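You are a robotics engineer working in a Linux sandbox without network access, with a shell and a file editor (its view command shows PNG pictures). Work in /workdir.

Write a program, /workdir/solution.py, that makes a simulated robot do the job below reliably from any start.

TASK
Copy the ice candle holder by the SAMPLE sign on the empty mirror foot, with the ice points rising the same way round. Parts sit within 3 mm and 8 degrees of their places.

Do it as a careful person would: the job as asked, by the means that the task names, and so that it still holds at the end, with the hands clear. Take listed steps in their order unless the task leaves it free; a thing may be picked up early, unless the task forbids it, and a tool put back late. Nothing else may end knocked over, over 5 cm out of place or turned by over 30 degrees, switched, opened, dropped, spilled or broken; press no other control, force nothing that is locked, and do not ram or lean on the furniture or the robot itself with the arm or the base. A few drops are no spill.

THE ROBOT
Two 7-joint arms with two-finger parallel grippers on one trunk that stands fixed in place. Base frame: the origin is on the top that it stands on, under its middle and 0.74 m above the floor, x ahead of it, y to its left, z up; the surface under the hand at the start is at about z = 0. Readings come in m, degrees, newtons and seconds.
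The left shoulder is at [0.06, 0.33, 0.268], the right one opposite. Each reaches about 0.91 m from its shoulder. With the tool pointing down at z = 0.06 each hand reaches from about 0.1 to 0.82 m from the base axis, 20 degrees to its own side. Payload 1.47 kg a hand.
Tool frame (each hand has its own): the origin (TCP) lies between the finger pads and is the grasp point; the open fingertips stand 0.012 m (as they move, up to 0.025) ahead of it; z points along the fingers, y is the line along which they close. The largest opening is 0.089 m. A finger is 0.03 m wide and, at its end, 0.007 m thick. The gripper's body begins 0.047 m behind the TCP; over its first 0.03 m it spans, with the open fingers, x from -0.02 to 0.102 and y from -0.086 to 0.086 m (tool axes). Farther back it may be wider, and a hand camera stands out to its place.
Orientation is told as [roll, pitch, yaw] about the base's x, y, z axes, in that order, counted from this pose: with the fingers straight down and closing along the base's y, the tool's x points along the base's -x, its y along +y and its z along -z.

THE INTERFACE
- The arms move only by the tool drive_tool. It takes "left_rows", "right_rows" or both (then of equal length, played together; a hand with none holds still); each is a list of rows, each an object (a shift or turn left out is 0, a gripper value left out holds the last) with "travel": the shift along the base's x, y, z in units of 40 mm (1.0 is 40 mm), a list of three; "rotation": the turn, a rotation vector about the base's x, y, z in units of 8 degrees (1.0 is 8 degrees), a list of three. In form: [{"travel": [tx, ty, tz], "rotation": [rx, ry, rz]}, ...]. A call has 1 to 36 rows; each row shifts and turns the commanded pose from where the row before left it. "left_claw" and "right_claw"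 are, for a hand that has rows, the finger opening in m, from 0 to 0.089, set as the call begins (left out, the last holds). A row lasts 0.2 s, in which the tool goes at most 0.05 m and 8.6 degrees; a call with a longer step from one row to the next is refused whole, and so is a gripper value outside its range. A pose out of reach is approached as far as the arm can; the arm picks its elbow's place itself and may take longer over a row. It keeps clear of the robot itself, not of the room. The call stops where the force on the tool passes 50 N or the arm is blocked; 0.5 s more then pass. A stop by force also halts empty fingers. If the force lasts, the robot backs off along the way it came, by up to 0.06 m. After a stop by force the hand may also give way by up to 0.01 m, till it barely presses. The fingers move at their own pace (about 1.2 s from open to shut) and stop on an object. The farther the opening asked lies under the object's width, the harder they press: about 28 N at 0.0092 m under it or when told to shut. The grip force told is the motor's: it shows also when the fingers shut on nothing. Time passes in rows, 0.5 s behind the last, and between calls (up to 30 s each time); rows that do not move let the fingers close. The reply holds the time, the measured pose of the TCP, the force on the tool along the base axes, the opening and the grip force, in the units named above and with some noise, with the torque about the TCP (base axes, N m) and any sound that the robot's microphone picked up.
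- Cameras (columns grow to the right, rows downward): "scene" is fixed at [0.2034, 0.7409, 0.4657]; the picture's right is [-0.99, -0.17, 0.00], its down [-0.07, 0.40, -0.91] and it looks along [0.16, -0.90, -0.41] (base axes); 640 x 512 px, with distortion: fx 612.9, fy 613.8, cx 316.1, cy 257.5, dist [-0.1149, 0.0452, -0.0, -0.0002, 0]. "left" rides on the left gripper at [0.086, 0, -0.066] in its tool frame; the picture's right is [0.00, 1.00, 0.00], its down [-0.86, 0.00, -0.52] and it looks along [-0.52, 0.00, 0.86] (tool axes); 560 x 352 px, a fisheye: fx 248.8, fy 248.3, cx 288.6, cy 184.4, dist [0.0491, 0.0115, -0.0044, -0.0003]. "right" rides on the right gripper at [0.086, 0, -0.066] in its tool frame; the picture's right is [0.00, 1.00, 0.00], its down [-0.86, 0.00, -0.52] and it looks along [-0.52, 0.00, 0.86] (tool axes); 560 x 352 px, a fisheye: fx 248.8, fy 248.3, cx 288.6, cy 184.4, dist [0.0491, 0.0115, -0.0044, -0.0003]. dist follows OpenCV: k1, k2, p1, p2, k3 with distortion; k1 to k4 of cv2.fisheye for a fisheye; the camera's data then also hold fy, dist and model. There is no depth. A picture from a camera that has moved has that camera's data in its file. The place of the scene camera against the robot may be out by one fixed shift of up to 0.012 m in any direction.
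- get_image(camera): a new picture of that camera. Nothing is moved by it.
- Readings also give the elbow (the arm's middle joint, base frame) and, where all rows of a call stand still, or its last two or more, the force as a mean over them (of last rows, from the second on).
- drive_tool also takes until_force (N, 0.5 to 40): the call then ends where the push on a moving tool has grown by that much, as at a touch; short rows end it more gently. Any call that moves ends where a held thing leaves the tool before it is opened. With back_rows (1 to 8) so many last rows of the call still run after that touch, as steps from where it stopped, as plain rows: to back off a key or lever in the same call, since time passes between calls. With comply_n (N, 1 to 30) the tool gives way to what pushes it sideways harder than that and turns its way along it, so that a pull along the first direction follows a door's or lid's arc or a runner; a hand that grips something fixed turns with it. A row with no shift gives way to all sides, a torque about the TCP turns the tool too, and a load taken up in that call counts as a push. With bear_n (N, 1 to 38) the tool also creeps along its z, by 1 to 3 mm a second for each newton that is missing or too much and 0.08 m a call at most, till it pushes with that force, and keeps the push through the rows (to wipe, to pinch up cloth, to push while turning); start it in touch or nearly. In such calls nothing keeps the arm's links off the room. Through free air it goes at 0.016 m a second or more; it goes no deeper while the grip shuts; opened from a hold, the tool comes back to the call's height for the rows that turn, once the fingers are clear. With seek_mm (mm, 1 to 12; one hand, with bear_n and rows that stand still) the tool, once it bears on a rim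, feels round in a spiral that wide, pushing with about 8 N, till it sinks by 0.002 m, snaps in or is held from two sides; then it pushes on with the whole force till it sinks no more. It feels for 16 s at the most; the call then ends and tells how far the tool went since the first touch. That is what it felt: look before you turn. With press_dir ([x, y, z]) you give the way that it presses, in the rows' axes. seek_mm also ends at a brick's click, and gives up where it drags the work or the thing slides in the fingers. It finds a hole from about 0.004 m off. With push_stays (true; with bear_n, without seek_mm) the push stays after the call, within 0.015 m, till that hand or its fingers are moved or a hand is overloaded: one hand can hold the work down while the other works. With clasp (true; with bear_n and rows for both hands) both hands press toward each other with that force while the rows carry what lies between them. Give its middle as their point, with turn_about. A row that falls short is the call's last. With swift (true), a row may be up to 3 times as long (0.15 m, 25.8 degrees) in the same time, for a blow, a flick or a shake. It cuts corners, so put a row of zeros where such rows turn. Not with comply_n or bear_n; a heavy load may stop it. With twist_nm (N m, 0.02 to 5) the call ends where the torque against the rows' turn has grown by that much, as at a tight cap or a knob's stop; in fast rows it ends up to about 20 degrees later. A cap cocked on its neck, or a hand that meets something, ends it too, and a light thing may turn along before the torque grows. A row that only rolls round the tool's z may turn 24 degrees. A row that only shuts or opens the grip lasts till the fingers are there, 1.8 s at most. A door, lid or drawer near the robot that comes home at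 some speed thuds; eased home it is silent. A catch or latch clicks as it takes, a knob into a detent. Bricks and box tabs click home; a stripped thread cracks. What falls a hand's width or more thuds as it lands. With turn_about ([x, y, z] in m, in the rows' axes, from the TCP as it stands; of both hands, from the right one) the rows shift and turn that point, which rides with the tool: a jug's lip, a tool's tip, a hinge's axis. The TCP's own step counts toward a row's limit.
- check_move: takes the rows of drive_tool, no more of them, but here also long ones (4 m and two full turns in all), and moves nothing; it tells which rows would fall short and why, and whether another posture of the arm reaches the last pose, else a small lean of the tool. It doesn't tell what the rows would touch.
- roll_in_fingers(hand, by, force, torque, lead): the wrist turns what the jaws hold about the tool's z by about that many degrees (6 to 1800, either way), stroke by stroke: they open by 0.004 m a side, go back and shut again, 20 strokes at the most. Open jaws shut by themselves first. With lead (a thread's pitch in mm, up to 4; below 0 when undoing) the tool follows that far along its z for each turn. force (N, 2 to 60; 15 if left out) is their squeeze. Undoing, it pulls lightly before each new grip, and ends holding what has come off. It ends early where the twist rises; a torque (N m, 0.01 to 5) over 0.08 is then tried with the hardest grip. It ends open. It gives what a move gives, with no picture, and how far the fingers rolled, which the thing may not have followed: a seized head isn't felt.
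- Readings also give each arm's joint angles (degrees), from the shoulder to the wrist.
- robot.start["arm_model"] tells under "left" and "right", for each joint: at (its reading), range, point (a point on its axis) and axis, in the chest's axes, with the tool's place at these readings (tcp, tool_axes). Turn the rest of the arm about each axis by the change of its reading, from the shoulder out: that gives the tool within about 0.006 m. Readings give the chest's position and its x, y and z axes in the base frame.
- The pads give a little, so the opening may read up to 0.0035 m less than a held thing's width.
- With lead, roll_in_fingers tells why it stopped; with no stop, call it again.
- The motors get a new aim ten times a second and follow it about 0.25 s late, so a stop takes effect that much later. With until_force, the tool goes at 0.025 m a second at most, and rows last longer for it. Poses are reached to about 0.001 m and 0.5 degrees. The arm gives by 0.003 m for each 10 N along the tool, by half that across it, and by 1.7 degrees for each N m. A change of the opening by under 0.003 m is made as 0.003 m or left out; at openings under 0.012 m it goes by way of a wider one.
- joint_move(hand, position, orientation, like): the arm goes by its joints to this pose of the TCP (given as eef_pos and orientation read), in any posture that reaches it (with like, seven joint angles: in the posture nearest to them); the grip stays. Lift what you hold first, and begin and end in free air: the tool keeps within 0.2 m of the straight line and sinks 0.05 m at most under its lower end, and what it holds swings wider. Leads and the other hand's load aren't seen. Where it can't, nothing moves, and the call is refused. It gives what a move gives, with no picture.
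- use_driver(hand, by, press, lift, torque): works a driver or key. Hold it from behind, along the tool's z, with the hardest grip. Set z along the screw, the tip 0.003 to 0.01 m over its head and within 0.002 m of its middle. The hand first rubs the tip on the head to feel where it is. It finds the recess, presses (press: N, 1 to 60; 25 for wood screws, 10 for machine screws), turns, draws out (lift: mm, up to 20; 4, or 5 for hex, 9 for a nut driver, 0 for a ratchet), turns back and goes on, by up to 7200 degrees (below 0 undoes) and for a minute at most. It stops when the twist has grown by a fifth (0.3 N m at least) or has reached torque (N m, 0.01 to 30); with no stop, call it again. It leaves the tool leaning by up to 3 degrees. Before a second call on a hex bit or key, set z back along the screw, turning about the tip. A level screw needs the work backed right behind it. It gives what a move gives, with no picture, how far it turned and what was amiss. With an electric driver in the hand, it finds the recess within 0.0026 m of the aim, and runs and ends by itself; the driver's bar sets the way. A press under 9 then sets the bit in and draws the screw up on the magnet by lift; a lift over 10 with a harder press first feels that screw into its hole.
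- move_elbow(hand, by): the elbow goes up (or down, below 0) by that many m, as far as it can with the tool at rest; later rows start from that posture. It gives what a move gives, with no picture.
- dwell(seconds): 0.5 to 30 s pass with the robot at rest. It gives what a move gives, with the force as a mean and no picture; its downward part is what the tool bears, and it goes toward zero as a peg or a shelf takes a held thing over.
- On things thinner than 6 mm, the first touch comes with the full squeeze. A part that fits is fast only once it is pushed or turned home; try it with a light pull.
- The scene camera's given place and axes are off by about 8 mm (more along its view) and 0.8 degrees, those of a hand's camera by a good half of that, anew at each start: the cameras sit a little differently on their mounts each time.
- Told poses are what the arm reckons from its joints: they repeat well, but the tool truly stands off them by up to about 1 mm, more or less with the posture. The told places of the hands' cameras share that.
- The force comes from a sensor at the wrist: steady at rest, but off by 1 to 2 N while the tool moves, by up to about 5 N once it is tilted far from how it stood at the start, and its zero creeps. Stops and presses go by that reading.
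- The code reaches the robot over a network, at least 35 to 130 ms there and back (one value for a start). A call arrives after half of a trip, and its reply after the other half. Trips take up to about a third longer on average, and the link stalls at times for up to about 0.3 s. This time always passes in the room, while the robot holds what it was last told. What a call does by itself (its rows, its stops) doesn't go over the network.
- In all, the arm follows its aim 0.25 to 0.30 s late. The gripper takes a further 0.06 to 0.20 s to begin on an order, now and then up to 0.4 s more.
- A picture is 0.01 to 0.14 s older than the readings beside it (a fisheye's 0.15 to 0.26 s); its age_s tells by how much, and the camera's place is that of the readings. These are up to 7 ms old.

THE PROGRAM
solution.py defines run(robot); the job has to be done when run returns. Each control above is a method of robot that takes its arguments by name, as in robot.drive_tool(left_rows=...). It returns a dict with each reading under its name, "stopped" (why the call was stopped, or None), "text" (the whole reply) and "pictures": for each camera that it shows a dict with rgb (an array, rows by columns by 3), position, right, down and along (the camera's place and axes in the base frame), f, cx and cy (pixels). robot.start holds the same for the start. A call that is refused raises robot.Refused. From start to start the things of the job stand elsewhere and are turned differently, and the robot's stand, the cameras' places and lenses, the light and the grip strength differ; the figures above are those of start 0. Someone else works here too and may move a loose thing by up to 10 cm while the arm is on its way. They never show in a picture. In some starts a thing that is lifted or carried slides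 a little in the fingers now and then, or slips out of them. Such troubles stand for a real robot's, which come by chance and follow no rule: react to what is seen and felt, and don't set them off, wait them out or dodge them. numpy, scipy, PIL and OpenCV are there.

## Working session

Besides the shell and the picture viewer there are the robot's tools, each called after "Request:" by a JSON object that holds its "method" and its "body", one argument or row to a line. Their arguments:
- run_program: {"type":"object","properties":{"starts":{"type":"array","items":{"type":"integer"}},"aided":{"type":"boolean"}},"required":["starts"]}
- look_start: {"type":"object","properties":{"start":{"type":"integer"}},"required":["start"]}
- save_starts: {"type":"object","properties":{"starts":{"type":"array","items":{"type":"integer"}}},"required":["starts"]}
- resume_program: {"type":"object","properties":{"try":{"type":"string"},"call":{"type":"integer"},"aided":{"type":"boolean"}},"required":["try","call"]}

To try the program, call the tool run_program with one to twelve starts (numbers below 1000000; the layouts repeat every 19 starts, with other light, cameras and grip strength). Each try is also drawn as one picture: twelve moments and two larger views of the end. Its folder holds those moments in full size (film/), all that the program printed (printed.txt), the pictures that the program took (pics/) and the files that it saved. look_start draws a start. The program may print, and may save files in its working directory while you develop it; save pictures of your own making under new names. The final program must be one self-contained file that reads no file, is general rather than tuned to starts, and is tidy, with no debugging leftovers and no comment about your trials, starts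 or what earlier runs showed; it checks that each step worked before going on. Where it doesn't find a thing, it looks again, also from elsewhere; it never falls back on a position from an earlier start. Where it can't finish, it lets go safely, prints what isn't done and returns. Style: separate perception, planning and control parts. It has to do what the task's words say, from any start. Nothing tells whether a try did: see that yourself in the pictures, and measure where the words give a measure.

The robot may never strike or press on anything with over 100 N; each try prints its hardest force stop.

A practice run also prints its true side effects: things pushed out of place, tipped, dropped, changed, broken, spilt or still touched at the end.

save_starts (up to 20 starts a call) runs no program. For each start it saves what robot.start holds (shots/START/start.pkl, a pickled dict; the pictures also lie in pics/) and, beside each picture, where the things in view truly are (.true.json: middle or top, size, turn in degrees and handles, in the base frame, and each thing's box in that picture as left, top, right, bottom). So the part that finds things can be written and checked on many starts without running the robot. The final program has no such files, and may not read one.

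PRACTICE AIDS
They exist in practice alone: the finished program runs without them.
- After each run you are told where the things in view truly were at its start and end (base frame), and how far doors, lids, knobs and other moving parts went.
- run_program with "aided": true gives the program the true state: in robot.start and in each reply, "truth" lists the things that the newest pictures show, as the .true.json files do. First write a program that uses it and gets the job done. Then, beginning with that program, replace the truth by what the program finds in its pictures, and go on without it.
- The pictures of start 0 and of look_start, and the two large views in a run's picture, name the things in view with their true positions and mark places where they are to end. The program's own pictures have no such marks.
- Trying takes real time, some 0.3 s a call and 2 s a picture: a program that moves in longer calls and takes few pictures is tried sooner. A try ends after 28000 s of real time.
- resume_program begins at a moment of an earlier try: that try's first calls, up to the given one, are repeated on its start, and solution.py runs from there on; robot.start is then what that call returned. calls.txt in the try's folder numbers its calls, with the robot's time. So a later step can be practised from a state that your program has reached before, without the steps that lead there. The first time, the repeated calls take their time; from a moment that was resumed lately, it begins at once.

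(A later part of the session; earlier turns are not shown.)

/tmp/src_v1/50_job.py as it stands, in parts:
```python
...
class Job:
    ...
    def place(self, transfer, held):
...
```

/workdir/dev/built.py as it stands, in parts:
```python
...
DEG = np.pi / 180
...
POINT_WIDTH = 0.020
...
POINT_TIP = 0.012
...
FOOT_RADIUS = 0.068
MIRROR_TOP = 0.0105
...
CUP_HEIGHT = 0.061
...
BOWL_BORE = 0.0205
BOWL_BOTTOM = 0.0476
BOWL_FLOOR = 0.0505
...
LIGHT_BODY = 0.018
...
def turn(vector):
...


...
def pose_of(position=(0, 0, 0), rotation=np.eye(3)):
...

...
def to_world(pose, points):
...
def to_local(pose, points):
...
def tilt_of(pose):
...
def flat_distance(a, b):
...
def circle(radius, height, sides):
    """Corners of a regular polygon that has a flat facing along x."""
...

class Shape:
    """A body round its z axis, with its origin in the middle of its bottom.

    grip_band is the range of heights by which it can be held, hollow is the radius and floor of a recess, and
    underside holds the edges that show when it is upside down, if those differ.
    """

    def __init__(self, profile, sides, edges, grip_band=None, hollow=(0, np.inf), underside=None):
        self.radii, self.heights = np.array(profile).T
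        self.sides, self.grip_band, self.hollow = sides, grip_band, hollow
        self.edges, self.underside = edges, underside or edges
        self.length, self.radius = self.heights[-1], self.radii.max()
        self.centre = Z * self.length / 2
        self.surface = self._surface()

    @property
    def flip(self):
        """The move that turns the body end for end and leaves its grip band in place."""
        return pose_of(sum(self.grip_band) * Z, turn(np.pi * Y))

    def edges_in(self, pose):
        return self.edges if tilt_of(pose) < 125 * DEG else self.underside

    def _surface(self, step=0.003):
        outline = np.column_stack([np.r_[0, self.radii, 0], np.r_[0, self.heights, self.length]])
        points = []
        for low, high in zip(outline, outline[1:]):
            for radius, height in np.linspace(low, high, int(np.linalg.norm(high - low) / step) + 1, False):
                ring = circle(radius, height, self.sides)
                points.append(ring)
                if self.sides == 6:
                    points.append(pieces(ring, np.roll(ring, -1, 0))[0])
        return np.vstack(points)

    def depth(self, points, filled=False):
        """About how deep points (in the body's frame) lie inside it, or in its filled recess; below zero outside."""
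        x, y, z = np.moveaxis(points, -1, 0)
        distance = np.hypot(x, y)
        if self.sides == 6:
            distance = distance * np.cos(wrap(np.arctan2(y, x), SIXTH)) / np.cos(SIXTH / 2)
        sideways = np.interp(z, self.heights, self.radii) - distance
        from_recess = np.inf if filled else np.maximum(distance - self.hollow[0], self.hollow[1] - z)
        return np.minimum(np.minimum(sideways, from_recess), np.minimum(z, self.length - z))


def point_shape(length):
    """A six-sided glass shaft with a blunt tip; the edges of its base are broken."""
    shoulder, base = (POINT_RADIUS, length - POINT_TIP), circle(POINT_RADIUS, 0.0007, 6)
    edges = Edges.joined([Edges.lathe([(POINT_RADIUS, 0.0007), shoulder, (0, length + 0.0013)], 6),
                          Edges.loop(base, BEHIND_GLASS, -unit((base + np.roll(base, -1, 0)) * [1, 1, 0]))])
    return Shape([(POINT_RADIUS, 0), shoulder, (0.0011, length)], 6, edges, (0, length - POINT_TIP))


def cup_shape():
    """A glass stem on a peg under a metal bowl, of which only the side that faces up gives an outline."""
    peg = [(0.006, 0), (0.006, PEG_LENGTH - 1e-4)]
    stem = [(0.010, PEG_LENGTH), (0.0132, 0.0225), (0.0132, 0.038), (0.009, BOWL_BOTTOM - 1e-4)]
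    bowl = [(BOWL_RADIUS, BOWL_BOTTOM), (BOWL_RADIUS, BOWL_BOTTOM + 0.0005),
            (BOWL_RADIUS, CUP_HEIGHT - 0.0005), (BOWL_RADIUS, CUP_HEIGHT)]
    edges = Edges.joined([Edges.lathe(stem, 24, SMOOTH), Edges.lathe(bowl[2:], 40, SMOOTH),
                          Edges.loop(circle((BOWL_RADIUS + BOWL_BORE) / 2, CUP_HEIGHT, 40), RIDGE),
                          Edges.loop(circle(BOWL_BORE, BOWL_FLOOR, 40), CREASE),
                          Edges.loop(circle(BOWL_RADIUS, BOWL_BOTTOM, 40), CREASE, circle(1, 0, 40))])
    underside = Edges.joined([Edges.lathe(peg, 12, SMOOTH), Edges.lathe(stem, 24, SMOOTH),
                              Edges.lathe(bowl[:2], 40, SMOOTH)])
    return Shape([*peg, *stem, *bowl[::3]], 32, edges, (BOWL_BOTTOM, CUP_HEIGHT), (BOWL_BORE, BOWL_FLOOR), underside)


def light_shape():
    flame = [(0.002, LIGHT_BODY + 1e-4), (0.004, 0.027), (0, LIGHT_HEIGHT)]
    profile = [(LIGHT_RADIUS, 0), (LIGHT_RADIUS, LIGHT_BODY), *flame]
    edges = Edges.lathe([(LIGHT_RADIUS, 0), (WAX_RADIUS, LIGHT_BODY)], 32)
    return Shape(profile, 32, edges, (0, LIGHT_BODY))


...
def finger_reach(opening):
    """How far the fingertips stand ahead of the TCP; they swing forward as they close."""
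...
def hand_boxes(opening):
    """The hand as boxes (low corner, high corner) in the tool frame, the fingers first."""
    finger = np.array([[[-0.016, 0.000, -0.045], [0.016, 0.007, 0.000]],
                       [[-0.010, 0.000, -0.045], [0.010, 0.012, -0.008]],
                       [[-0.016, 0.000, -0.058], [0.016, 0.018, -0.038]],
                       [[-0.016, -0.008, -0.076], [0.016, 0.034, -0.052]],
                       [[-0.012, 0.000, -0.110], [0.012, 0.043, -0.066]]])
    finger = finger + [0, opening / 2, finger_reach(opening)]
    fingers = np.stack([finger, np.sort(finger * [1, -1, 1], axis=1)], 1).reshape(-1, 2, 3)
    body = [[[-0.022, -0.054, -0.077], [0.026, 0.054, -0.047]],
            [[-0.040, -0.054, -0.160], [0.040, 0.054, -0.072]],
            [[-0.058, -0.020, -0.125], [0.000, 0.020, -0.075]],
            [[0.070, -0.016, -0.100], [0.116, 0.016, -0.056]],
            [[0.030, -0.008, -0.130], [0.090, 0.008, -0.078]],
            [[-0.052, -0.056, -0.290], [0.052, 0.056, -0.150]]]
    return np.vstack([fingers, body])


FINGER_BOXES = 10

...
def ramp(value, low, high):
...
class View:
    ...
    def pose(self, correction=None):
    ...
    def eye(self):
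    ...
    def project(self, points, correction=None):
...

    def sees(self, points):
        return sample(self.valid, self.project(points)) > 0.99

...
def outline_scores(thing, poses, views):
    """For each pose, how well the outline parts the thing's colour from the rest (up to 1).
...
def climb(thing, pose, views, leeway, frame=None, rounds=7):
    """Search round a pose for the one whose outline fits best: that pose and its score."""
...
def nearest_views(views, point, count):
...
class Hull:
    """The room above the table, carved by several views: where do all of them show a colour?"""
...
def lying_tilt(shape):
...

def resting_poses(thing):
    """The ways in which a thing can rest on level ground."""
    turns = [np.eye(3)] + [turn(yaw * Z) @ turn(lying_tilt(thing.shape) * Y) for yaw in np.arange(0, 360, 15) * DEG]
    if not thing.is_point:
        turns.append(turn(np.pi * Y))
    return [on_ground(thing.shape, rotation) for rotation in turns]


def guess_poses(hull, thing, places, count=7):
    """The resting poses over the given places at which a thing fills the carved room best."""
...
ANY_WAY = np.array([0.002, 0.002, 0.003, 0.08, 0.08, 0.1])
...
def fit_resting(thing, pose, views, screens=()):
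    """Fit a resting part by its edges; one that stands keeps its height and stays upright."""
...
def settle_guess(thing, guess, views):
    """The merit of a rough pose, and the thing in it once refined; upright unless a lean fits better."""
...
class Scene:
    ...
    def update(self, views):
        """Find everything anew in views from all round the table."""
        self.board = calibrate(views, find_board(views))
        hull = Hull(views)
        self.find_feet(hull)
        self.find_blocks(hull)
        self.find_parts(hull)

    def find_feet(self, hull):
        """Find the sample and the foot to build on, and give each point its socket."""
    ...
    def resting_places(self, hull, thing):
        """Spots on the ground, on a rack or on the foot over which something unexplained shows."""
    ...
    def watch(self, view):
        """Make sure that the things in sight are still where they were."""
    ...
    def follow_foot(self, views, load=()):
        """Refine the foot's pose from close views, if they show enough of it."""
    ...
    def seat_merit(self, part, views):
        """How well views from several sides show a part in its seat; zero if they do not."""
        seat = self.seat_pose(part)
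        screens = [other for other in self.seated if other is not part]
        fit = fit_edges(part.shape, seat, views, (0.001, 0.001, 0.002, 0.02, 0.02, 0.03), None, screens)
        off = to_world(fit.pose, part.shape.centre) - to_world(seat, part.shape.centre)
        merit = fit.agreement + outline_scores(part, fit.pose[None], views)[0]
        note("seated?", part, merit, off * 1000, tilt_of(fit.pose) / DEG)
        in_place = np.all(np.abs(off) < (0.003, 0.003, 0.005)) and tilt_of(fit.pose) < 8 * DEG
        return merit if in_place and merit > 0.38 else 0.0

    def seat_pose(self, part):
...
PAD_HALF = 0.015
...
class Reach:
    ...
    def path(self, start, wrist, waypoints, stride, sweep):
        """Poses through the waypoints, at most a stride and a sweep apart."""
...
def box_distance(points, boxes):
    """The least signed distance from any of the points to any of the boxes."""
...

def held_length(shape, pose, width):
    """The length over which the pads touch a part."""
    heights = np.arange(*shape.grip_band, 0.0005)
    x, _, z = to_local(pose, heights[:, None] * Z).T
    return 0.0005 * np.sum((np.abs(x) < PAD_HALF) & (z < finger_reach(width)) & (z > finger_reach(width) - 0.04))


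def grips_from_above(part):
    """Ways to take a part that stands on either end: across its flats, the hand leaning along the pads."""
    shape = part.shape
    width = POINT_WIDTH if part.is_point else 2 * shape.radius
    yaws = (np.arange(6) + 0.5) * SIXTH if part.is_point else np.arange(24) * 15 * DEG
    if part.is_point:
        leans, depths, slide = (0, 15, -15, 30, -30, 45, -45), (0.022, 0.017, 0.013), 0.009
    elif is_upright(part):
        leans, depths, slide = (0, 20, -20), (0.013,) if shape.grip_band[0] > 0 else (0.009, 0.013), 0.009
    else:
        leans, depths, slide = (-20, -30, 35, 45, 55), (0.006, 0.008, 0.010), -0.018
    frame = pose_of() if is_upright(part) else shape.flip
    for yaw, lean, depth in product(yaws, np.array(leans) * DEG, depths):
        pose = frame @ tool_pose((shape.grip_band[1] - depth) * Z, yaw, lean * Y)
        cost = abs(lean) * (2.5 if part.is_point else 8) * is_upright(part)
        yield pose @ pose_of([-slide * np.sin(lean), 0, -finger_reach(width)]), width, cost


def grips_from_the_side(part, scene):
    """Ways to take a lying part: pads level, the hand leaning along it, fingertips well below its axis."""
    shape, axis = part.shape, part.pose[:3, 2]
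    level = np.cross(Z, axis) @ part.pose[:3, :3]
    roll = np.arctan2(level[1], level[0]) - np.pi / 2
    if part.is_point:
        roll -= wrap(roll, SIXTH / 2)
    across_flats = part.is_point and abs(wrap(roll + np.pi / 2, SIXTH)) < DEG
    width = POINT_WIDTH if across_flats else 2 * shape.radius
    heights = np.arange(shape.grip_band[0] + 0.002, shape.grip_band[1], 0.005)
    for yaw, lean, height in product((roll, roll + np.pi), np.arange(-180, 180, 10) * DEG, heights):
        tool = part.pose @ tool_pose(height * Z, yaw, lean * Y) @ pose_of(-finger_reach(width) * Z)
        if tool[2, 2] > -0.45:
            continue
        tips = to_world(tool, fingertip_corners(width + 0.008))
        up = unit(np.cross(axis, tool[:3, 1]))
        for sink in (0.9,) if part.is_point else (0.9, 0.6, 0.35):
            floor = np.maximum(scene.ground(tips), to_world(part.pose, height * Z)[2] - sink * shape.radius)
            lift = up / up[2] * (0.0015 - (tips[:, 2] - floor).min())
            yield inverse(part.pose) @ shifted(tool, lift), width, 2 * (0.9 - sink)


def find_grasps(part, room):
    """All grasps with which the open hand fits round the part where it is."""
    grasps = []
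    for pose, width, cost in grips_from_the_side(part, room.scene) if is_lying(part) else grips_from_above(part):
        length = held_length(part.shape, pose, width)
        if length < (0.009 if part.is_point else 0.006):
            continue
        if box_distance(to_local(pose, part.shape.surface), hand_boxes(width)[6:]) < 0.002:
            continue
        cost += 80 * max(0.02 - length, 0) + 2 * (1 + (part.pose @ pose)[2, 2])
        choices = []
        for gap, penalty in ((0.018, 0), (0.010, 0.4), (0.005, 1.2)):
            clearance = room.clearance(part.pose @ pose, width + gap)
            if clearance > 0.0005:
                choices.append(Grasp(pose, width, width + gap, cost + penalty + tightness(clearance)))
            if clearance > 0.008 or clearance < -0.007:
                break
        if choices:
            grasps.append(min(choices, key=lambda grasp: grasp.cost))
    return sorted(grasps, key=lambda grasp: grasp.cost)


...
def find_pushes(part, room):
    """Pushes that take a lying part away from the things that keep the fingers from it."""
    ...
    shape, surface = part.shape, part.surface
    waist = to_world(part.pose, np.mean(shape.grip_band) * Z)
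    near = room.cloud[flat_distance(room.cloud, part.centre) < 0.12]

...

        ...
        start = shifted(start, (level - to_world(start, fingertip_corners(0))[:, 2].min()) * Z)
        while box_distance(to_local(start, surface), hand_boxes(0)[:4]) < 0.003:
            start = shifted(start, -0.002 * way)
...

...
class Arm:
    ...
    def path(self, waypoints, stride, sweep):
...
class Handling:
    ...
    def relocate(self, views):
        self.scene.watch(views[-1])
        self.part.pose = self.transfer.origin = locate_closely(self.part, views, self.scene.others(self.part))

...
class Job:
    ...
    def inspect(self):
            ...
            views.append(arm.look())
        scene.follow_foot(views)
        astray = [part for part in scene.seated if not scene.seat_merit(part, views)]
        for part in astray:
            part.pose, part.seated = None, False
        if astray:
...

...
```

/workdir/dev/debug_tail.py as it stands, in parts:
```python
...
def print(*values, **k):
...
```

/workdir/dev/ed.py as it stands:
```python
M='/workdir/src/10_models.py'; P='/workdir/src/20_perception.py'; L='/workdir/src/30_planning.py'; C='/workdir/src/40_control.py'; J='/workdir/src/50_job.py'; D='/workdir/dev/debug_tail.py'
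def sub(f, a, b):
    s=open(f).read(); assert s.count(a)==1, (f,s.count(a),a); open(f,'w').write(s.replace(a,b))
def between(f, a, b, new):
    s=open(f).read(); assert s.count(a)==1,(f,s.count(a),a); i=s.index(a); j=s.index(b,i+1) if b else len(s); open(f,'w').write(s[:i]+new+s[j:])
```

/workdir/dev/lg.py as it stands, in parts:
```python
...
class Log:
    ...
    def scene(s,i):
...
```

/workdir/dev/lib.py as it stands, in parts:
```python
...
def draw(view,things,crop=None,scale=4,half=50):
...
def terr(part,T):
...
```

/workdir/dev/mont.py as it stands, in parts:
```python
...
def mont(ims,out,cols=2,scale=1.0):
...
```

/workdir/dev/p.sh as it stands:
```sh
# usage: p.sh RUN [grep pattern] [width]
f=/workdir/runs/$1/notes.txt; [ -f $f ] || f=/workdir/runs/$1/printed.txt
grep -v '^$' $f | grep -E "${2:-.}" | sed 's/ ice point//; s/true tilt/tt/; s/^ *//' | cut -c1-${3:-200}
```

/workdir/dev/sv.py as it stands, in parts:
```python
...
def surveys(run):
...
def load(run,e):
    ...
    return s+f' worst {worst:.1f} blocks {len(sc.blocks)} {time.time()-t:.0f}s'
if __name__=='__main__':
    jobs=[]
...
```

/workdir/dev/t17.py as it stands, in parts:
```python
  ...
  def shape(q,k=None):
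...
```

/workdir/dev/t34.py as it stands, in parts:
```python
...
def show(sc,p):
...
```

```bash
cd /workdir/dev && sh p.sh 017_start45 'TROUBLE|pushed|plan |found (54|candle)|SOUND|aside|grip' 200 | head -24; echo; sh p.sh 018_start51 'TROUBLE|pushed|plan |found (candle)|SOUND|aside|grip|close|in hand|down' 200 | head -40
```

```text
916 v13 found 54 mm tea at [335.6 -99.5 19.6] tilt 90.7 | err [-0.43 0.54 1.6] tt 90
916 v13 found candle cu at [308.4 -37.2 25.2] tilt 72.4 | err [0.44 0.77 1.2] tt 71
916 v13 plan 54 mm teal ['stand', 'lay'] 0 None
916 v13 plan 102 mm teal ['seat'] 0 None
916 v13 plan 102 mm teal stand 7860 right stand cost 0.84 open 0.038 len 0.022 pick [298.5 -102.2 105.1] yaw -72 lean [0.00 0.00] place [392.0 -208.0 101.0] yaw -60 lean [0.00 0.00]
962 v15 grip 0.02 0.02 [-0.60 -0.24 1.3] [0.70 0.10 1.0]
983 v19 plan 54 mm teal ['stand', 'lay'] 0 None
1007 v19 pushed [23.4 3.2 0.89] [23.8 3.1 0.00] [307.7 -97.1 50.9] -172.5 [0.50 0.30 0.30]
1060 v33 found 54 mm tea at [352.7 -99.4 19.3] tilt 90.2 | err [-0.30 0.56 1.3] tt 90
1060 v33 found candle cu at [308.8 -36.6 24.8] tilt 70.7 | err [0.83 1.4 0.80] tt 71
1085 v33 plan 54 mm teal stand 4786 right stand cost 7.62 open 0.028 len 0.019 pick [353.3 -106.9 40.1] yaw 92 lean [0.82 -30.1] place [500.0 -151.2 42.5] yaw 90 lean [0.00 60.0]
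1100 v35 grip 0.0232 0.02309 [0.07 -0.15 0.09] [1.7 0.20 1.2]
1123 v39 plan 54 mm teal seat 702 right seat cost 1.61 open 0.038 len 0.022 pick [500.0 -172.0 53.0] yaw 180 lean [0.00 0.00] place [363.8 70.3 63.5] yaw 180 lean [-0.00 0.00]
1138 v41 grip 0.02 0.02 [0.17 -0.19 0.41] [0.50 0.10 1.0]
1168 v45 plan candle cup seat 1660 right seat cost 6.08 open 0.064 len 0.009 pick [324.3 -64.2 52.6] yaw -61 lean [0.00 20.7] place [350.1 29.0 89.0] yaw -29 lean [0.00 -50.0]
1187 v47 grip 0.0465 0.0456 [0.23 -0.68 -0.37] [0.80 -0.80 0.90]

411 v13 found candle cu at [242.0 -2.5 38.7] tilt 180.0 | err [-0.00 -0.46 -0.29] tt 180
411 v13 plan candle cup lay 2868 right lay cost 8.93 open 0.064 len 0.010 pick [244.1 -3.1 35.6] yaw 162 lean [-0.00 -20.0] place [476.0 -259.5 37.2] yaw 90 lean [-0.00 60.0]
434 v14 close 0.4518 0.6708 candle cu at [242.1 -2.1 38.7] tilt 180.0 | err [0.11 -0.11 -0.30] tt 180 up [-0.00 -0.00 -1.00]
438 v15 close 0.4711 0.5956 candle cu at [242.2 -2.6 38.6] tilt 180.0 | err [0.18 -0.62 -0.37] tt 180 up [-0.00 -0.00 -1.00]
446 v15 grip 0.0465 0.0456 [0.30 0.22 -0.51] [0.30 -0.10 1.5]
454 v16 in hand [-0.05 0.35 0.02] [0.01 -0.09 -0.00] 0.6036 0.6328 0.0465 candle cu at [505.0 -376.3 164.6] tilt 100.0 | err [-0.03 1.7 -0.40] tt 100
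457 v17 in hand [0.08 0.24 -0.02] [0.01 -0.14 -0.00] 0.6539 0.6541 0.0465 candle cu at [475.2 -255.9 165.1] tilt 100.2 | err [-0.75 1.1 0.12] tt 100
463 v18 in hand [-0.01 -0.10 -0.01] [0.00 -0.09 -0.00] 0.7327 0.7347 0.0465 candle cu at [475.4 -256.2 44.3] tilt 100.3 | err [-0.60 0.79 -0.73] tt 100
467 v18 down [0.03 0.08 -0.04]
472 v19 plan candle cup seat 5788 right seat cost 5.45 open 0.064 len 0.013 pick [476.0 -296.2 38.9] yaw -90 lean [0.00 50.0] place [354.0 20.3 89.0] yaw -30 lean [0.00 -50.0]
490 v20 close 0.3096 0.2076 candle cu at [473.1 -255.4 34.4] tilt 106.5 | err [-1.9 -0.44 11.4] tt 70 up [-0.70 -0.65 -0.28]
490 v20 TROUBLE the candle cup is no longer where it was
538 v34 found candle cu at [475.0 -255.3 24.2] tilt 69.1 | err [-0.05 -0.31 1.2] tt 70
568 v34 plan candle cup seat 6114 right seat cost 3.38 open 0.064 len 0.007 pick [471.3 -300.8 42.8] yaw 85 lean [-0.00 -39.1] place [361.9 15.4 99.2] yaw 168 lean [-0.00 30.0]
571 v35 close 0.6077 0.5111 candle cu at [475.0 -254.4 22.6] tilt 66.4 | err [0.03 0.58 -0.36] tt 70 up [-0.91 -0.08 0.40]
575 v36 close 0.4906 0.4553 candle cu at [474.2 -255.0 23.8] tilt 71.3 | err [-0.79 -0.02 0.80] tt 70 up [-0.95 -0.03 0.32]
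575 v36 TROUBLE there is no room for the fingers at the candle cup
629 v50 found candle cu at [474.8 -255.1 24.3] tilt 71.2 | err [-0.16 -0.10 1.3] tt 70
653 v50 plan candle cup seat 5928 right seat cost 3.89 open 0.064 len 0.008 pick [471.8 -295.8 41.0] yaw -94 lean [0.00 21.2] place [365.4 14.7 94.0] yaw 167 lean [-0.00 -50.0]
657 v51 close 0.7974 0.6143 candle cu at [475.1 -255.1 22.4] tilt 73.2 | err [0.14 -0.07 -0.64] tt 70 up [-0.96 -0.02 0.29]
660 v52 close 0.5772 0.5302 candle cu at [475.1 -255.7 20.2] tilt 74.3 | err [0.11 -0.71 -2.8] tt 70 up [-0.96 -0.06 0.27]
668 v52 grip 0.0453 0.0456 [0.38 -0.11 -0.06] [0.20 -0.20 1.1]
675 v53 in hand [-0.00 0.75 0.19] [-0.00 -0.15 0.02] 0.4751 0.5338 0.0453 candle cu at [363.1 14.6 167.7] tilt 0.1 | err [-2.9 0.57 -1.3] tt 4
677 v54 in hand [0.05 0.27 -0.05] [0.01 0.01 -0.01] 0.4944 0.5254 0.0453 candle cu at [362.4 15.0 167.7] tilt 0.1 | err [-2.6 -0.02 -1.3] tt 4
683 v55 in hand [0.04 -0.12 0.11] [0.01 -0.09 -0.01] 0.5383 0.6126 0.0453 candle cu at [364.3 15.3 73.7] tilt 0.1 | err [-2.7 0.27 -1.3] tt 4
688 v55 down [0.66 0.37 8.6]
696 v55 down [1.5 0.16 -0.44]
696 v56 in hand [0.02 -0.19 0.21] [0.02 -0.15 -0.02] 0.5456 0.6291 0.0449 candle cu at [362.4 15.3 49.5] tilt 0.3 | err [-2.6 0.26 -1.5] tt 4
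```

```bash
cd /workdir/dev && export OMP_NUM_THREADS=1 && cp -r ../src /tmp/src_after_push && cat > t38.py <<'E'
from lg import *
import copy
def glass(v,foot):
    disc=np.zeros(v.valid.shape,np.uint8)
    cv2.fillPoly(disc,[np.int32(v.project(to_world(foot,circle(FOOT_RADIUS+0.003,MIRROR_TOP,36))))],1)
    light=v.rgb.mean(2); sel=(disc*v.valid*v.masks['clear'])>0.5
    bare=np.median(light[sel])
    pale=cv2.morphologyEx(ramp(light/bare,1.0,1.2),cv2.MORPH_OPEN,np.ones((5,5)))
    return v.masks['clear']*np.maximum(pale,1-disc)
ims=[]
for a in sys.argv[1:]:
    run,i=a.split(':'); i=int(i); L=Log(run); sc=L.scene(i+1); c=sc.foot.centre
    vs=nearest_views([L[j] for j in range(i-13,i+1)],c,7)
    for v in vs: ims.append(draw(v,[],crop=c,scale=1.5,half=80))
    for v in vs:
        w=copy.copy(v); w.rgb=np.dstack([glass(v,sc.foot.pose)]*3)*255; ims.append(draw(w,[],crop=c,scale=1.5,half=80))
mont(ims,'/workdir/v/a.png',7,0.9)
E
python3 t38.py 013_start42:65 009_start10:102
```

```text
(no output)
```

View /workdir/v/a.png

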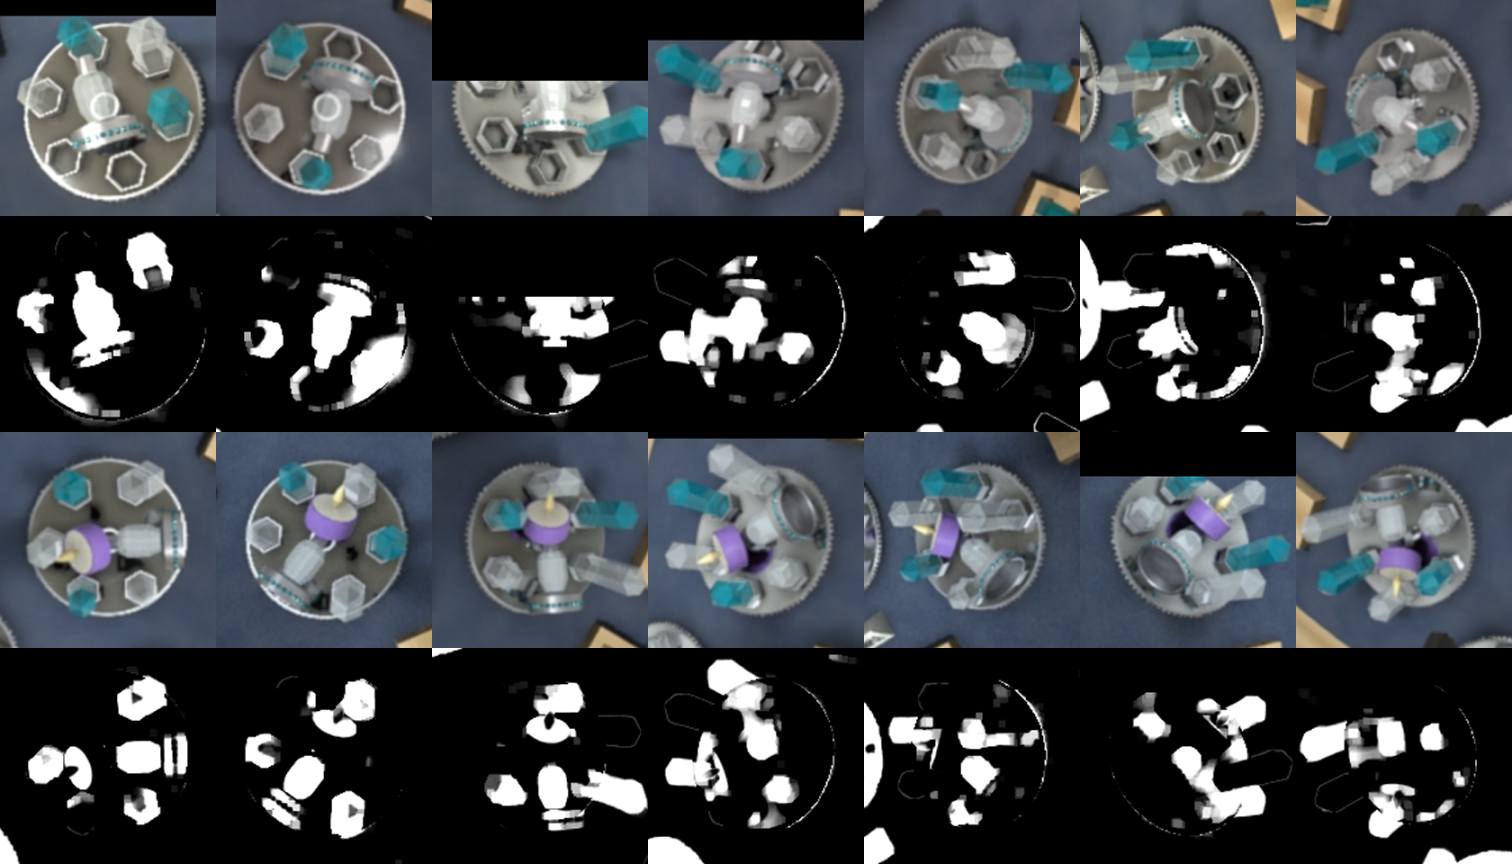

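```bash
cd /workdir/dev && export OMP_NUM_THREADS=1 && cat > /tmp/e7.py <<'E'
from ed import *
sub(P,'''    def sees(self, points):''','''    def discount_mirror(self, foot_pose):
        """Take the bare mirror out of the clear mask; glass before it shows lighter than it does."""
        rim = self.project(to_world(foot_pose, circle(FOOT_RADIUS + 0.004, MIRROR_TOP, 36)))
        disc = cv2.fillPoly(np.zeros_like(self.valid), [np.int32(rim)], 1)
        light, mirror = self.rgb.mean(2), disc * self.valid * (self.masks["solid"] - self.masks["teal"]) > 0.5
        if mirror.any():
            pale = cv2.morphologyEx(ramp(light / np.median(light[mirror]), 1.0, 1.2), cv2.MORPH_OPEN, np.ones((5, 5)))
            self.masks["clear"] = np.minimum(self.masks["clear"], np.maximum(pale, 1 - disc))

    def sees(self, points):''')
sub(P,'''        hull = Hull(views)
        self.find_feet(hull)
''','''        self.find_feet(Hull(views))
        for view in views:
            view.discount_mirror(self.foot.pose)
        hull = Hull(views)
''')
sub(C,'''        self.scene.watch(views[-1])
''','''        views[-1].discount_mirror(self.scene.foot.pose)
        self.scene.watch(views[-1])
''')
E
PYTHONPATH=. python3 /tmp/e7.py; rm /tmp/opt_*; python3 sv.py 013_start42:2:3:4:5 009_start10:3:4; python3 - <<'E'
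from lg import *
for f in sorted(glob.glob('/tmp/opt_*.pkl')):
    print(f)
    for o in sorted([o for o in pickle.load(open(f,'rb')) if o[0].startswith('candle')],key=lambda o:-o[2]-o[3])[:3]: print('  ',o[1],round(o[2],2),round(o[3],2),to_world(o[6],Z*.0305)*1000,round(tilt_of(o[6])/DEG))
E
cat > t39.py <<'E'
# seat merits with / without the mirror discount
from sv import *
def job(j):
    views,sc,T=load(*j); L=Log(j[0]); sc=L.scene(j[1]+1); views=[L[i] for i in range(j[1]-13,j[1]+1)]; out=[]
    for disc in (0,1):
        if disc:
            for v in views: v.discount_mirror(sc.foot.pose)
        for p in sc.parts:
            if p.colour!='clear': continue
            q=replace(p,pose=sc.seat_pose(p)); t,e=terr(q,T); rec=[]; built.note=lambda *a: rec.append(a)
            m=sc.seat_merit(p,nearest_views(views,q.centre,7)); out.append((p.name,disc,np.abs(e).max()<4,rec[0][2],m))
    return out
if __name__=='__main__':
    jobs=sum((surveys(r)[::2] for r in sys.argv[1:]),[])
    with Pool(2) as p: O=sum(p.map(job,jobs),[])
    for n in sorted({o[0] for o in O}):
        for disc in (0,1):
            g=[o[3] for o in O if o[:3]==(n,disc,True)]; b=[o[3] for o in O if o[:3]==(n,disc,False)]
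            print(n,disc,'present',len(g),np.round(sorted(g)[:3],2),np.round(np.median(g),2),'absent',len(b),np.round(sorted(b)[-3:],2))
E
python3 t39.py 013_start41 013_start55 013_start51 013_start48 013_start56 013_start42
```

```text
('013_start42', 65) 
   MISSING candle cup worst 1.0 blocks 4 13s
('013_start42', 79) 
   MISSING candle cup worst 0.9 blocks 4 13s
('013_start42', 93) 
   MISSING candle cup worst 0.9 blocks 4 14s
('013_start42', 107) 
   MISSING candle cup worst 1.0 blocks 4 14s
('009_start10', 102) 
   MISSING candle cup
   BAD tea light [-20.6 -17.7  44. ] tilt 0 true 52 worst 44.0 blocks 4 11s
('009_start10', 116) 
   MISSING candle cup
   BAD tea light [-20.8 -17.8  44. ] tilt 0 true 52 worst 44.0 blocks 4 12s
/tmp/opt_009_start10_102.pkl
   False 0.24 0.25 [402.33  39.93  58.75] 180
   False 0.16 0.23 [346.66   7.37  58.69] 180
   False 0.16 0.14 [498.82 136.05  22.13] 77
/tmp/opt_009_start10_116.pkl
   False 0.25 0.24 [403.48  38.65  58.65] 180
   True 0.18 0.19 [340.35   3.74  42.82] 76
   False 0.13 0.21 [346.26   6.15  58.69] 180
/tmp/opt_013_start42_107.pkl
   False 0.32 0.27 [360.69  17.98  41.74] 72
   False 0.29 0.11 [ 497.85 -246.64   25.11] 72
   False 0.16 0.17 [ 498.32 -221.79   23.32] 73
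/tmp/opt_013_start42_65.pkl
   False 0.33 0.27 [360.48  17.81  41.21] 71
   False 0.21 0.2 [ 505.24 -225.63   19.09] 81
   False 0.28 0.11 [ 497.65 -246.38   24.37] 70
/tmp/opt_013_start42_79.pkl
   False 0.38 0.2 [361.22  18.32  45.9 ] 65
   False 0.38 0.12 [ 493.6  -243.33   26.68] 66
   False 0.27 0.11 [ 302.02 -231.67   42.46] 0
/tmp/opt_013_start42_93.pkl
   True 0.36 0.28 [361.17  17.95  43.31] 81
   False 0.28 0.11 [ 495.67 -245.26   25.82] 72
   False 0.15 0.21 [360.61  13.87  58.66] 180
42 mm clear ice point 0 present 25 [0.48 0.48 0.49] 0.55 absent 6 [0.35 0.37 0.38]
42 mm clear ice point 1 present 25 [1.01 1.01 1.01] 1.11 absent 6 [0.3  0.3  0.37]
66 mm clear ice point 0 present 20 [0.74 0.75 0.78] 0.94 absent 11 [0.35 0.37 0.39]
66 mm clear ice point 1 present 20 [0.98 1.04 1.06] 1.19 absent 11 [0.23 0.24 0.29]
90 mm clear ice point 0 present 1 [0.87] 0.87 absent 30 [0.3  0.31 0.32]
90 mm clear ice point 1 present 1 [1.] 1.0 absent 30 [0.27 0.27 0.3 ]
candle cup 0 present 4 [0.33 0.45 0.83] 0.64 absent 27 [0.21 0.22 0.22]
candle cup 1 present 4 [0.51 0.57 0.83] 0.7 absent 27 [0.27 0.3  0.31]
```

```bash
cd /workdir/dev && export OMP_NUM_THREADS=1 && cat > t40.py <<'E'
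from t34 import *
ims=[]
for run,i in (('013_start42',65),('013_start42',93),('009_start10',116)):
    L=Log(run); sc=L.scene(i+1); p=sc.cup; t,_=terr(replace(p,pose=np.eye(4)),L.R[i]['truth']); c=np.array(t['centre'])
    V=[L[j] for j in range(i-13,i+1)]
    for v in V: v.discount_mirror(sc.foot.pose)
    vs=nearest_views(V,c,7)
    def mk(yaw,tilt): R=turn(yaw*DEG*Z)@turn(tilt*DEG*Y); return pose_of(c-R@p.shape.centre,R)
    P=np.array([mk(y,t['tilt']) for y in range(0,360,3)]); s=outline_scores(p,P,vs); y=3*s.argmax()
    for tilt in (71,80,90,96,105):
        q,sco=climb(p,mk(y,tilt),vs,ANY_WAY); f=fit_resting(p,q,vs); g=fit_resting(p,mk(y,tilt),vs,sc.seated)
        print(run,y,tilt,'start %.2f'%outline_scores(p,mk(y,tilt)[None],vs)[0],'climb %.2f tilt %.0f'%(sco,tilt_of(q)/DEG),'fit %.2f tilt %.0f'%(f.agreement,tilt_of(f.pose)/DEG),'direct %.2f tilt %.0f'%(g.agreement,tilt_of(g.pose)/DEG))
    p.pose=mk(y,t['tilt']); sc.light.pose=None; show(sc,p)
    for v in vs[:6]: ims.append(draw(v,[(p.shape,p.pose)],crop=c,scale=2.5,half=55))
mont(ims,'/workdir/v/a.png',6,0.9)
E
python3 t40.py
```

```text
013_start42 264 71 start 0.26 climb 0.33 tilt 74 fit 0.26 tilt 72 direct 0.21 tilt 75
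013_start42 264 80 start 0.26 climb 0.33 tilt 82 fit 0.36 tilt 87 direct 0.37 tilt 88
013_start42 264 90 start 0.33 climb 0.36 tilt 93 fit 0.45 tilt 92 direct 0.44 tilt 92
013_start42 264 96 start 0.31 climb 0.35 tilt 95 fit 0.44 tilt 92 direct 0.43 tilt 97
013_start42 264 105 start 0.34 climb 0.38 tilt 106 fit 0.37 tilt 102 direct 0.35 tilt 100
  grasps 0 0.8s blockers ([], ['102 mm teal ice point'])
   seat 0 0.0s
   lay 0 0.0s
   drags 442 11.7s
      right -11.35 [317.  -2.  62.] yaw 172 lean [0. 0.] [23.79 -3.13  0.  ]
013_start42 270 71 start 0.25 climb 0.36 tilt 77 fit 0.24 tilt 78 direct 0.27 tilt 75
013_start42 270 80 start 0.25 climb 0.37 tilt 79 fit 0.30 tilt 82 direct 0.34 tilt 84
013_start42 270 90 start 0.33 climb 0.39 tilt 97 fit 0.44 tilt 98 direct 0.41 tilt 91
013_start42 270 96 start 0.36 climb 0.39 tilt 97 fit 0.44 tilt 98 direct 0.43 tilt 98
013_start42 270 105 start 0.33 climb 0.38 tilt 108 fit 0.40 tilt 100 direct 0.43 tilt 99
  grasps 0 0.8s blockers ([], ['102 mm teal ice point'])
   seat 0 0.0s
   lay 0 0.0s
   drags 428 11.4s
      right -11.43 [317. -13.  62.] yaw -172 lean [0. 0.] [23.79  3.13  0.  ]
009_start10 216 71 start 0.27 climb 0.32 tilt 74 fit 0.41 tilt 75 direct 0.43 tilt 72
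009_start10 216 80 start 0.33 climb 0.35 tilt 83 fit 0.37 tilt 77 direct 0.40 tilt 77
009_start10 216 90 start 0.32 climb 0.35 tilt 86 fit 0.42 tilt 78 direct 0.31 tilt 88
009_start10 216 96 start 0.28 climb 0.34 tilt 86 fit 0.35 tilt 80 direct 0.31 tilt 94
009_start10 216 105 start 0.28 climb 0.29 tilt 105 fit 0.37 tilt 103 direct 0.35 tilt 106
  grasps 60 0.7s blockers 
   seat 240 1.5s
      left 5.66 0.0636 0.006 [303. -24.  58.] yaw -144 lean [ 0. 46.] -> [363.  13.  99.] yaw 105 lean [ -0. -30.] 0
   lay 2942 5.6s
      left 7.93 0.0636 0.0105 [312. -17.  55.] yaw 36 lean [ 0. -6.] -> [483.  39.  39.] yaw 60 lean [ 0. -1.] 71
   drags 900 9.6s
      left -17.99 [370.  27.  69.] yaw 128 lean [0. 0.] [-42.84 -32.87   0.  ]
```

```bash
cd /workdir/dev && export OMP_NUM_THREADS=1 && grep -n "grip_band" ../src/*.py && cat > /tmp/e8.py <<'E'
from ed import *
between(M,"class Shape:","    def edges_in",'''class Shape:
    """A body round its z axis, with its origin in the middle of its bottom.

    bands are the ranges of heights by which it can be held, the main one first; hollow is the radius and floor of
    a recess; underside holds the edges that show when it is upside down, if those differ.
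    """

    def __init__(self, profile, sides, edges, bands=(), hollow=(0, np.inf), underside=None):
        self.radii, self.heights = np.array(profile).T
        self.sides, self.bands, self.hollow = sides, bands, hollow
        self.edges, self.underside = edges, underside or edges
        self.length, self.radius = self.heights[-1], self.radii.max()
        self.centre = Z * self.length / 2
        self.surface = self._surface()

    @property
    def flip(self):
        """The move that turns the body end for end and leaves its main band in place."""
        return pose_of(sum(self.bands[0]) * Z, turn(np.pi * Y))

    def radius_at(self, height):
        return np.interp(height, self.heights, self.radii)

    def grip_heights(self, step):
        return np.concatenate([np.arange(low + step / 2, high, step) for low, high in self.bands])

''')
sub(M,"np.interp(z, self.heights, self.radii) - distance","self.radius_at(z) - distance")
sub(M,"edges, (0, length - POINT_TIP))","edges, [(0, length - POINT_TIP)])")
sub(M,"edges, (0, LIGHT_BODY))","edges, [(0, LIGHT_BODY)])")
sub(M,"    return Shape([*peg, *stem, *bowl[::3]], 32, edges, (BOWL_BOTTOM, CUP_HEIGHT), (BOWL_BORE, BOWL_FLOOR), underside)",
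"    bands = [(BOWL_BOTTOM, CUP_HEIGHT), (stem[1][1], stem[2][1])]\n    return Shape([*peg, *stem, *bowl[::3]], 32, edges, bands, (BOWL_BORE, BOWL_FLOOR), underside)")
between(L,"def held_length(","def grips_from_above",'''def held_length(shape, pose, width):
    """The length over which the pads touch a part."""
    heights = shape.grip_heights(0.0005)
    x, _, z = to_local(pose, heights[2 * shape.radius_at(heights) > width - 0.001, None] * Z).T
    return 0.0005 * np.sum((np.abs(x) < PAD_HALF) & (z < finger_reach(width)) & (z > finger_reach(width) - 0.04))


''')
sub(L,'''    shape = part.shape
    width = POINT_WIDTH if part.is_point else 2 * shape.radius
    yaws''','''    shape, (low, high) = part.shape, part.shape.bands[0]
    width = POINT_WIDTH if part.is_point else 2 * shape.radius
    yaws''')
sub(L,"if shape.grip_band[0] > 0 else","if low > 0 else")
sub(L,"(shape.grip_band[1] - depth)","(high - depth)")
sub(L,'''    width = POINT_WIDTH if across_flats else 2 * shape.radius
    heights = np.arange(shape.grip_band[0] + 0.002, shape.grip_band[1], 0.005)
    for yaw, lean, height in product((roll, roll + np.pi), np.arange(-180, 180, 10) * DEG, heights):
''','''    for yaw, lean, height in product((roll, roll + np.pi), np.arange(-180, 180, 10) * DEG, shape.grip_heights(0.005)):
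        radius = shape.radius_at(height)
        width = POINT_WIDTH if across_flats else 2 * radius
''')
sub(L,"- sink * shape.radius)","- sink * radius)")
sub(L,'''        if box_distance(to_local(pose, part.shape.surface), hand_boxes(width)[6:]) < 0.002:
''','''        boxes = np.vstack([hand_boxes(width + 0.006)[:PAD_BOXES], hand_boxes(width)[PAD_BOXES:]])
        if box_distance(to_local(pose, part.shape.surface), boxes) < 0.002:
''')
sub(L,"hand_boxes(0)[:4])","hand_boxes(0)[:PAD_BOXES])")
sub(M,"FINGER_BOXES = 10","PAD_BOXES, FINGER_BOXES = 6, 10")
sub(M,"in the tool frame, the fingers first.","in the tool frame: the pads, the rest of the fingers, the body.")
sub(L,"np.mean(shape.grip_band)","np.mean(shape.bands[0])")
between(P,"def resting_poses(thing):","    if not thing.is_point:\n        turns",'''def resting_poses(thing):
    """The ways in which a thing can rest: on its bottom, on its side (level, if its thin end is propped) or its top."""
    tilts = np.unique(np.round([lying_tilt(thing.shape), np.pi / 2], 3))
    turns = [np.eye(3)] + [turn(yaw * Z) @ turn(tilt * Y) for yaw, tilt in product(np.arange(24) * 15 * DEG, tilts)]
''')
sub(J,'''        scene.follow_foot(views)
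''','''        scene.follow_foot(views)
        for view in views:
            view.discount_mirror(scene.foot.pose)
''')
E
PYTHONPATH=. python3 /tmp/e8.py; rm /tmp/opt_*; python3 sv.py 013_start42:2:3:4:5 009_start10:3:4; python3 t40.py | grep -v climb; cat > t41.py <<'E'
# seat merits in the inspection views
from sv import *
def job(run):
    L=Log(run); n=len(L.R); sc=L.scene(n-1); views=[L[i] for i in range(n-3,n)]; out=[]
    sc.follow_foot(views)
    for disc in (0,1):
        if disc:
            for v in views: v.discount_mirror(sc.foot.pose)
        for p in sc.parts:
            rec=[]; built.note=lambda *a: rec.append(a); sc.seat_merit(p,views); out.append(rec[0][2])
    return np.reshape(out,(2,-1))
if __name__=='__main__':
    with Pool(2) as p: O=np.array(p.map(job,[os.path.basename(f) for f in sorted(glob.glob('/workdir/runs/012*'))]))
    print(O.min(0)); print(np.median(O,0))
E
python3 t41.py
```

```text
../src/10_models.py:209:    grip_band is the range of heights by which it can be held, hollow is the radius and floor of a recess, and
../src/10_models.py:213:    def __init__(self, profile, sides, edges, grip_band=None, hollow=(0, np.inf), underside=None):
../src/10_models.py:215:        self.sides, self.grip_band, self.hollow = sides, grip_band, hollow
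../src/10_models.py:224:        return pose_of(sum(self.grip_band) * Z, turn(np.pi * Y))
../src/30_planning.py:223:    heights = np.arange(*shape.grip_band, 0.0005)
../src/30_planning.py:236:        leans, depths, slide = (0, 20, -20), (0.013,) if shape.grip_band[0] > 0 else (0.009, 0.013), 0.009
../src/30_planning.py:241:        pose = frame @ tool_pose((shape.grip_band[1] - depth) * Z, yaw, lean * Y)
../src/30_planning.py:255:    heights = np.arange(shape.grip_band[0] + 0.002, shape.grip_band[1], 0.005)
../src/30_planning.py:421:    waist = to_world(part.pose, np.mean(shape.grip_band) * Z)
('013_start42', 65)  worst 1.5 blocks 4 14s
('013_start42', 79) 
   MISSING candle cup worst 0.9 blocks 4 13s
('013_start42', 93) 
   MISSING candle cup worst 0.9 blocks 4 15s
('013_start42', 107)  worst 1.3 blocks 4 16s
('009_start10', 102) 
   MISSING candle cup
   BAD tea light [-20.6 -17.7  44. ] tilt 0 true 52 worst 44.0 blocks 4 13s
('009_start10', 116) 
   MISSING candle cup
   BAD tea light [-20.8 -17.8  44. ] tilt 0 true 52 worst 44.0 blocks 4 13s
  grasps 10 1.9s blockers 
   seat 0 0.0s
   lay 480 1.5s
      right 9.54 0.0364 0.0155 [361.  19.  67.] yaw -96 lean [0. 6.] -> [ 392. -207.   44.] yaw -90 lean [  0. -19.] 71
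   drags 442 17.5s
      right -11.35 [317.  -2.  62.] yaw 172 lean [0. 0.] [23.79 -3.13  0.  ]
  grasps 24 1.7s blockers 
   seat 0 0.0s
   lay 700 2.0s
      right 9.23 0.0314 0.0155 [361.  19.  67.] yaw -90 lean [0. 6.] -> [ 392. -207.   44.] yaw -90 lean [  0. -19.] 71
   drags 428 17.4s
      right -11.43 [317. -13.  62.] yaw -172 lean [0. 0.] [23.79  3.13  0.  ]
  grasps 61 1.4s blockers 
   seat 256 2.0s
      left 5.55 0.0636 0.006 [303. -24.  58.] yaw -144 lean [ 0. 46.] -> [363.  13. 100.] yaw 105 lean [ -0. -30.] 0
   lay 3050 6.5s
      left 7.77 0.0636 0.01 [312. -17.  55.] yaw 36 lean [ 0. -6.] -> [483.  38.  39.] yaw 60 lean [ 0. -1.] 71
   drags 900 13.9s
      left -17.99 [370.  27.  69.] yaw 128 lean [0. 0.] [-42.84 -32.87   0.  ]
[[0.68 1.11 0.83 1.13 0.87 1.14 0.52 0.8 ]
 [1.01 1.11 1.11 1.13 0.96 1.14 0.5  0.8 ]]
[[0.78 1.23 0.97 1.29 1.   1.39 0.59 0.87]
 [1.14 1.23 1.25 1.29 1.16 1.39 0.54 0.87]]
```

```bash
cd /workdir/dev && export OMP_NUM_THREADS=1 && PYTHONPATH=. python3 - <<'E'
from ed import *
sub(P,"return merit if in_place and merit > 0.38 else 0.0","return merit if in_place and merit > (0.6 if part.is_point else 0.4) else 0.0")
E
cat > t42.py <<'E'
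from lg import *
import built
for run,i in (('013_start42',79),('013_start42',93),('009_start10',116),('009_start10',102)):
    L=Log(run); sc=L.scene(i+1); p=sc.cup; t,_=terr(replace(p,pose=np.eye(4)),L.R[i]['truth']); c=np.array(t['centre'])
    V=[L[j] for j in range(i-13,i+1)]
    for v in V: v.discount_mirror(sc.foot.pose)
    hull=Hull(V); pl=sc.resting_places(hull,p); print(run,i,len(pl),flat_distance(pl,c).min())
    for g in guess_poses(hull,p,pl,12):
        e=(to_world(g,p.shape.centre)-c)*1000
        if np.abs(e).max()>25: print('   -',end=''); continue
        m,q=settle_guess(p,g,V); print('   ',e,g[:3,2],'%.2f'%m,(q.centre-c)*1000,q.pose[:3,2])
    print()
E
python3 t42.py
```

```text
013_start42 79 1445 0.0009999999999999454
   -    [ 3.    0.   -0.03] [-0.   -0.94  0.33] 0.59 [0.15 2.15 1.89] [-0.05 -0.9   0.42]
    [ -1.  -12.    6.9] [ 0.  1. -0.] 0.37 [ -0.75 -15.94   7.23] [-0.07  1.    0.05]
   -   -    [15.  -4.   6.9] [-0.97  0.26 -0.  ] 0.34 [20.34 -6.99  5.2 ] [-0.98  0.07  0.21]
   -    [-1.   4.  14.7] [ 0.  0. -1.] 0.34 [-0.61  4.75 14.74] [ 0.  0. -1.]
    [ 7.   20.   -0.03] [-0.24 -0.91  0.33] 0.26 [10.36 23.77  2.76] [-0.1  -0.86  0.5 ]
   -   -   -
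013_start42 93 1607 0.0009999999999999454
    [ 3.    0.   -0.03] [-0.   -0.94  0.33] 0.66 [0.28 1.99 0.15] [ 0.01 -0.99  0.15]
    [-5.  -8.   6.9] [ 0.26  0.97 -0.  ] 0.55 [ 0.46  2.19 -0.82] [0.03 1.   0.08]
   -    [ 15.  -16.    6.9] [-0.87  0.5  -0.  ] 0.36 [ 18.64 -14.13   8.94] [-0.94  0.34 -0.  ]
   -   -    [ 3.   4.  14.7] [ 0.  0. -1.] 0.37 [-0.24 -1.87 14.72] [-0. -0. -1.]
    [ 7.   20.   -0.03] [-0.24 -0.91  0.33] 0.40 [ 2.3  11.42  1.82] [-0.27 -0.93  0.24]
   -   -   -   -
009_start10 116 1588 0.0010000000000000009
   -   -    [ 7.   4.  15.7] [ 0.  0. -1.] 0.32 [ 5.48  2.39 15.67] [-0. -0. -1.]
    [-9.  -8.   7.9] [ 0.71  0.71 -0.  ] 0.35 [-13.26  -7.07   5.61] [ 0.74  0.64 -0.21]
   -   -   -    [-1.   4.  15.7] [0. 0. 1.] 0.45 [1.72 5.18 6.3 ] [-0.37  0.15  0.92]
   -   -   -   -
009_start10 102 1365 0.0010000000000000009
   -   -    [-9.  -4.   7.9] [ 0.87  0.5  -0.  ] 0.36 [-12.52  -7.42   2.86] [0.79 0.6  0.06]
    [ 7.   4.  15.7] [ 0.  0. -1.] 0.41 [ 5.7   3.51 15.69] [ 0.  0. -1.]
   -   -   -   -   -   -   -   -
```

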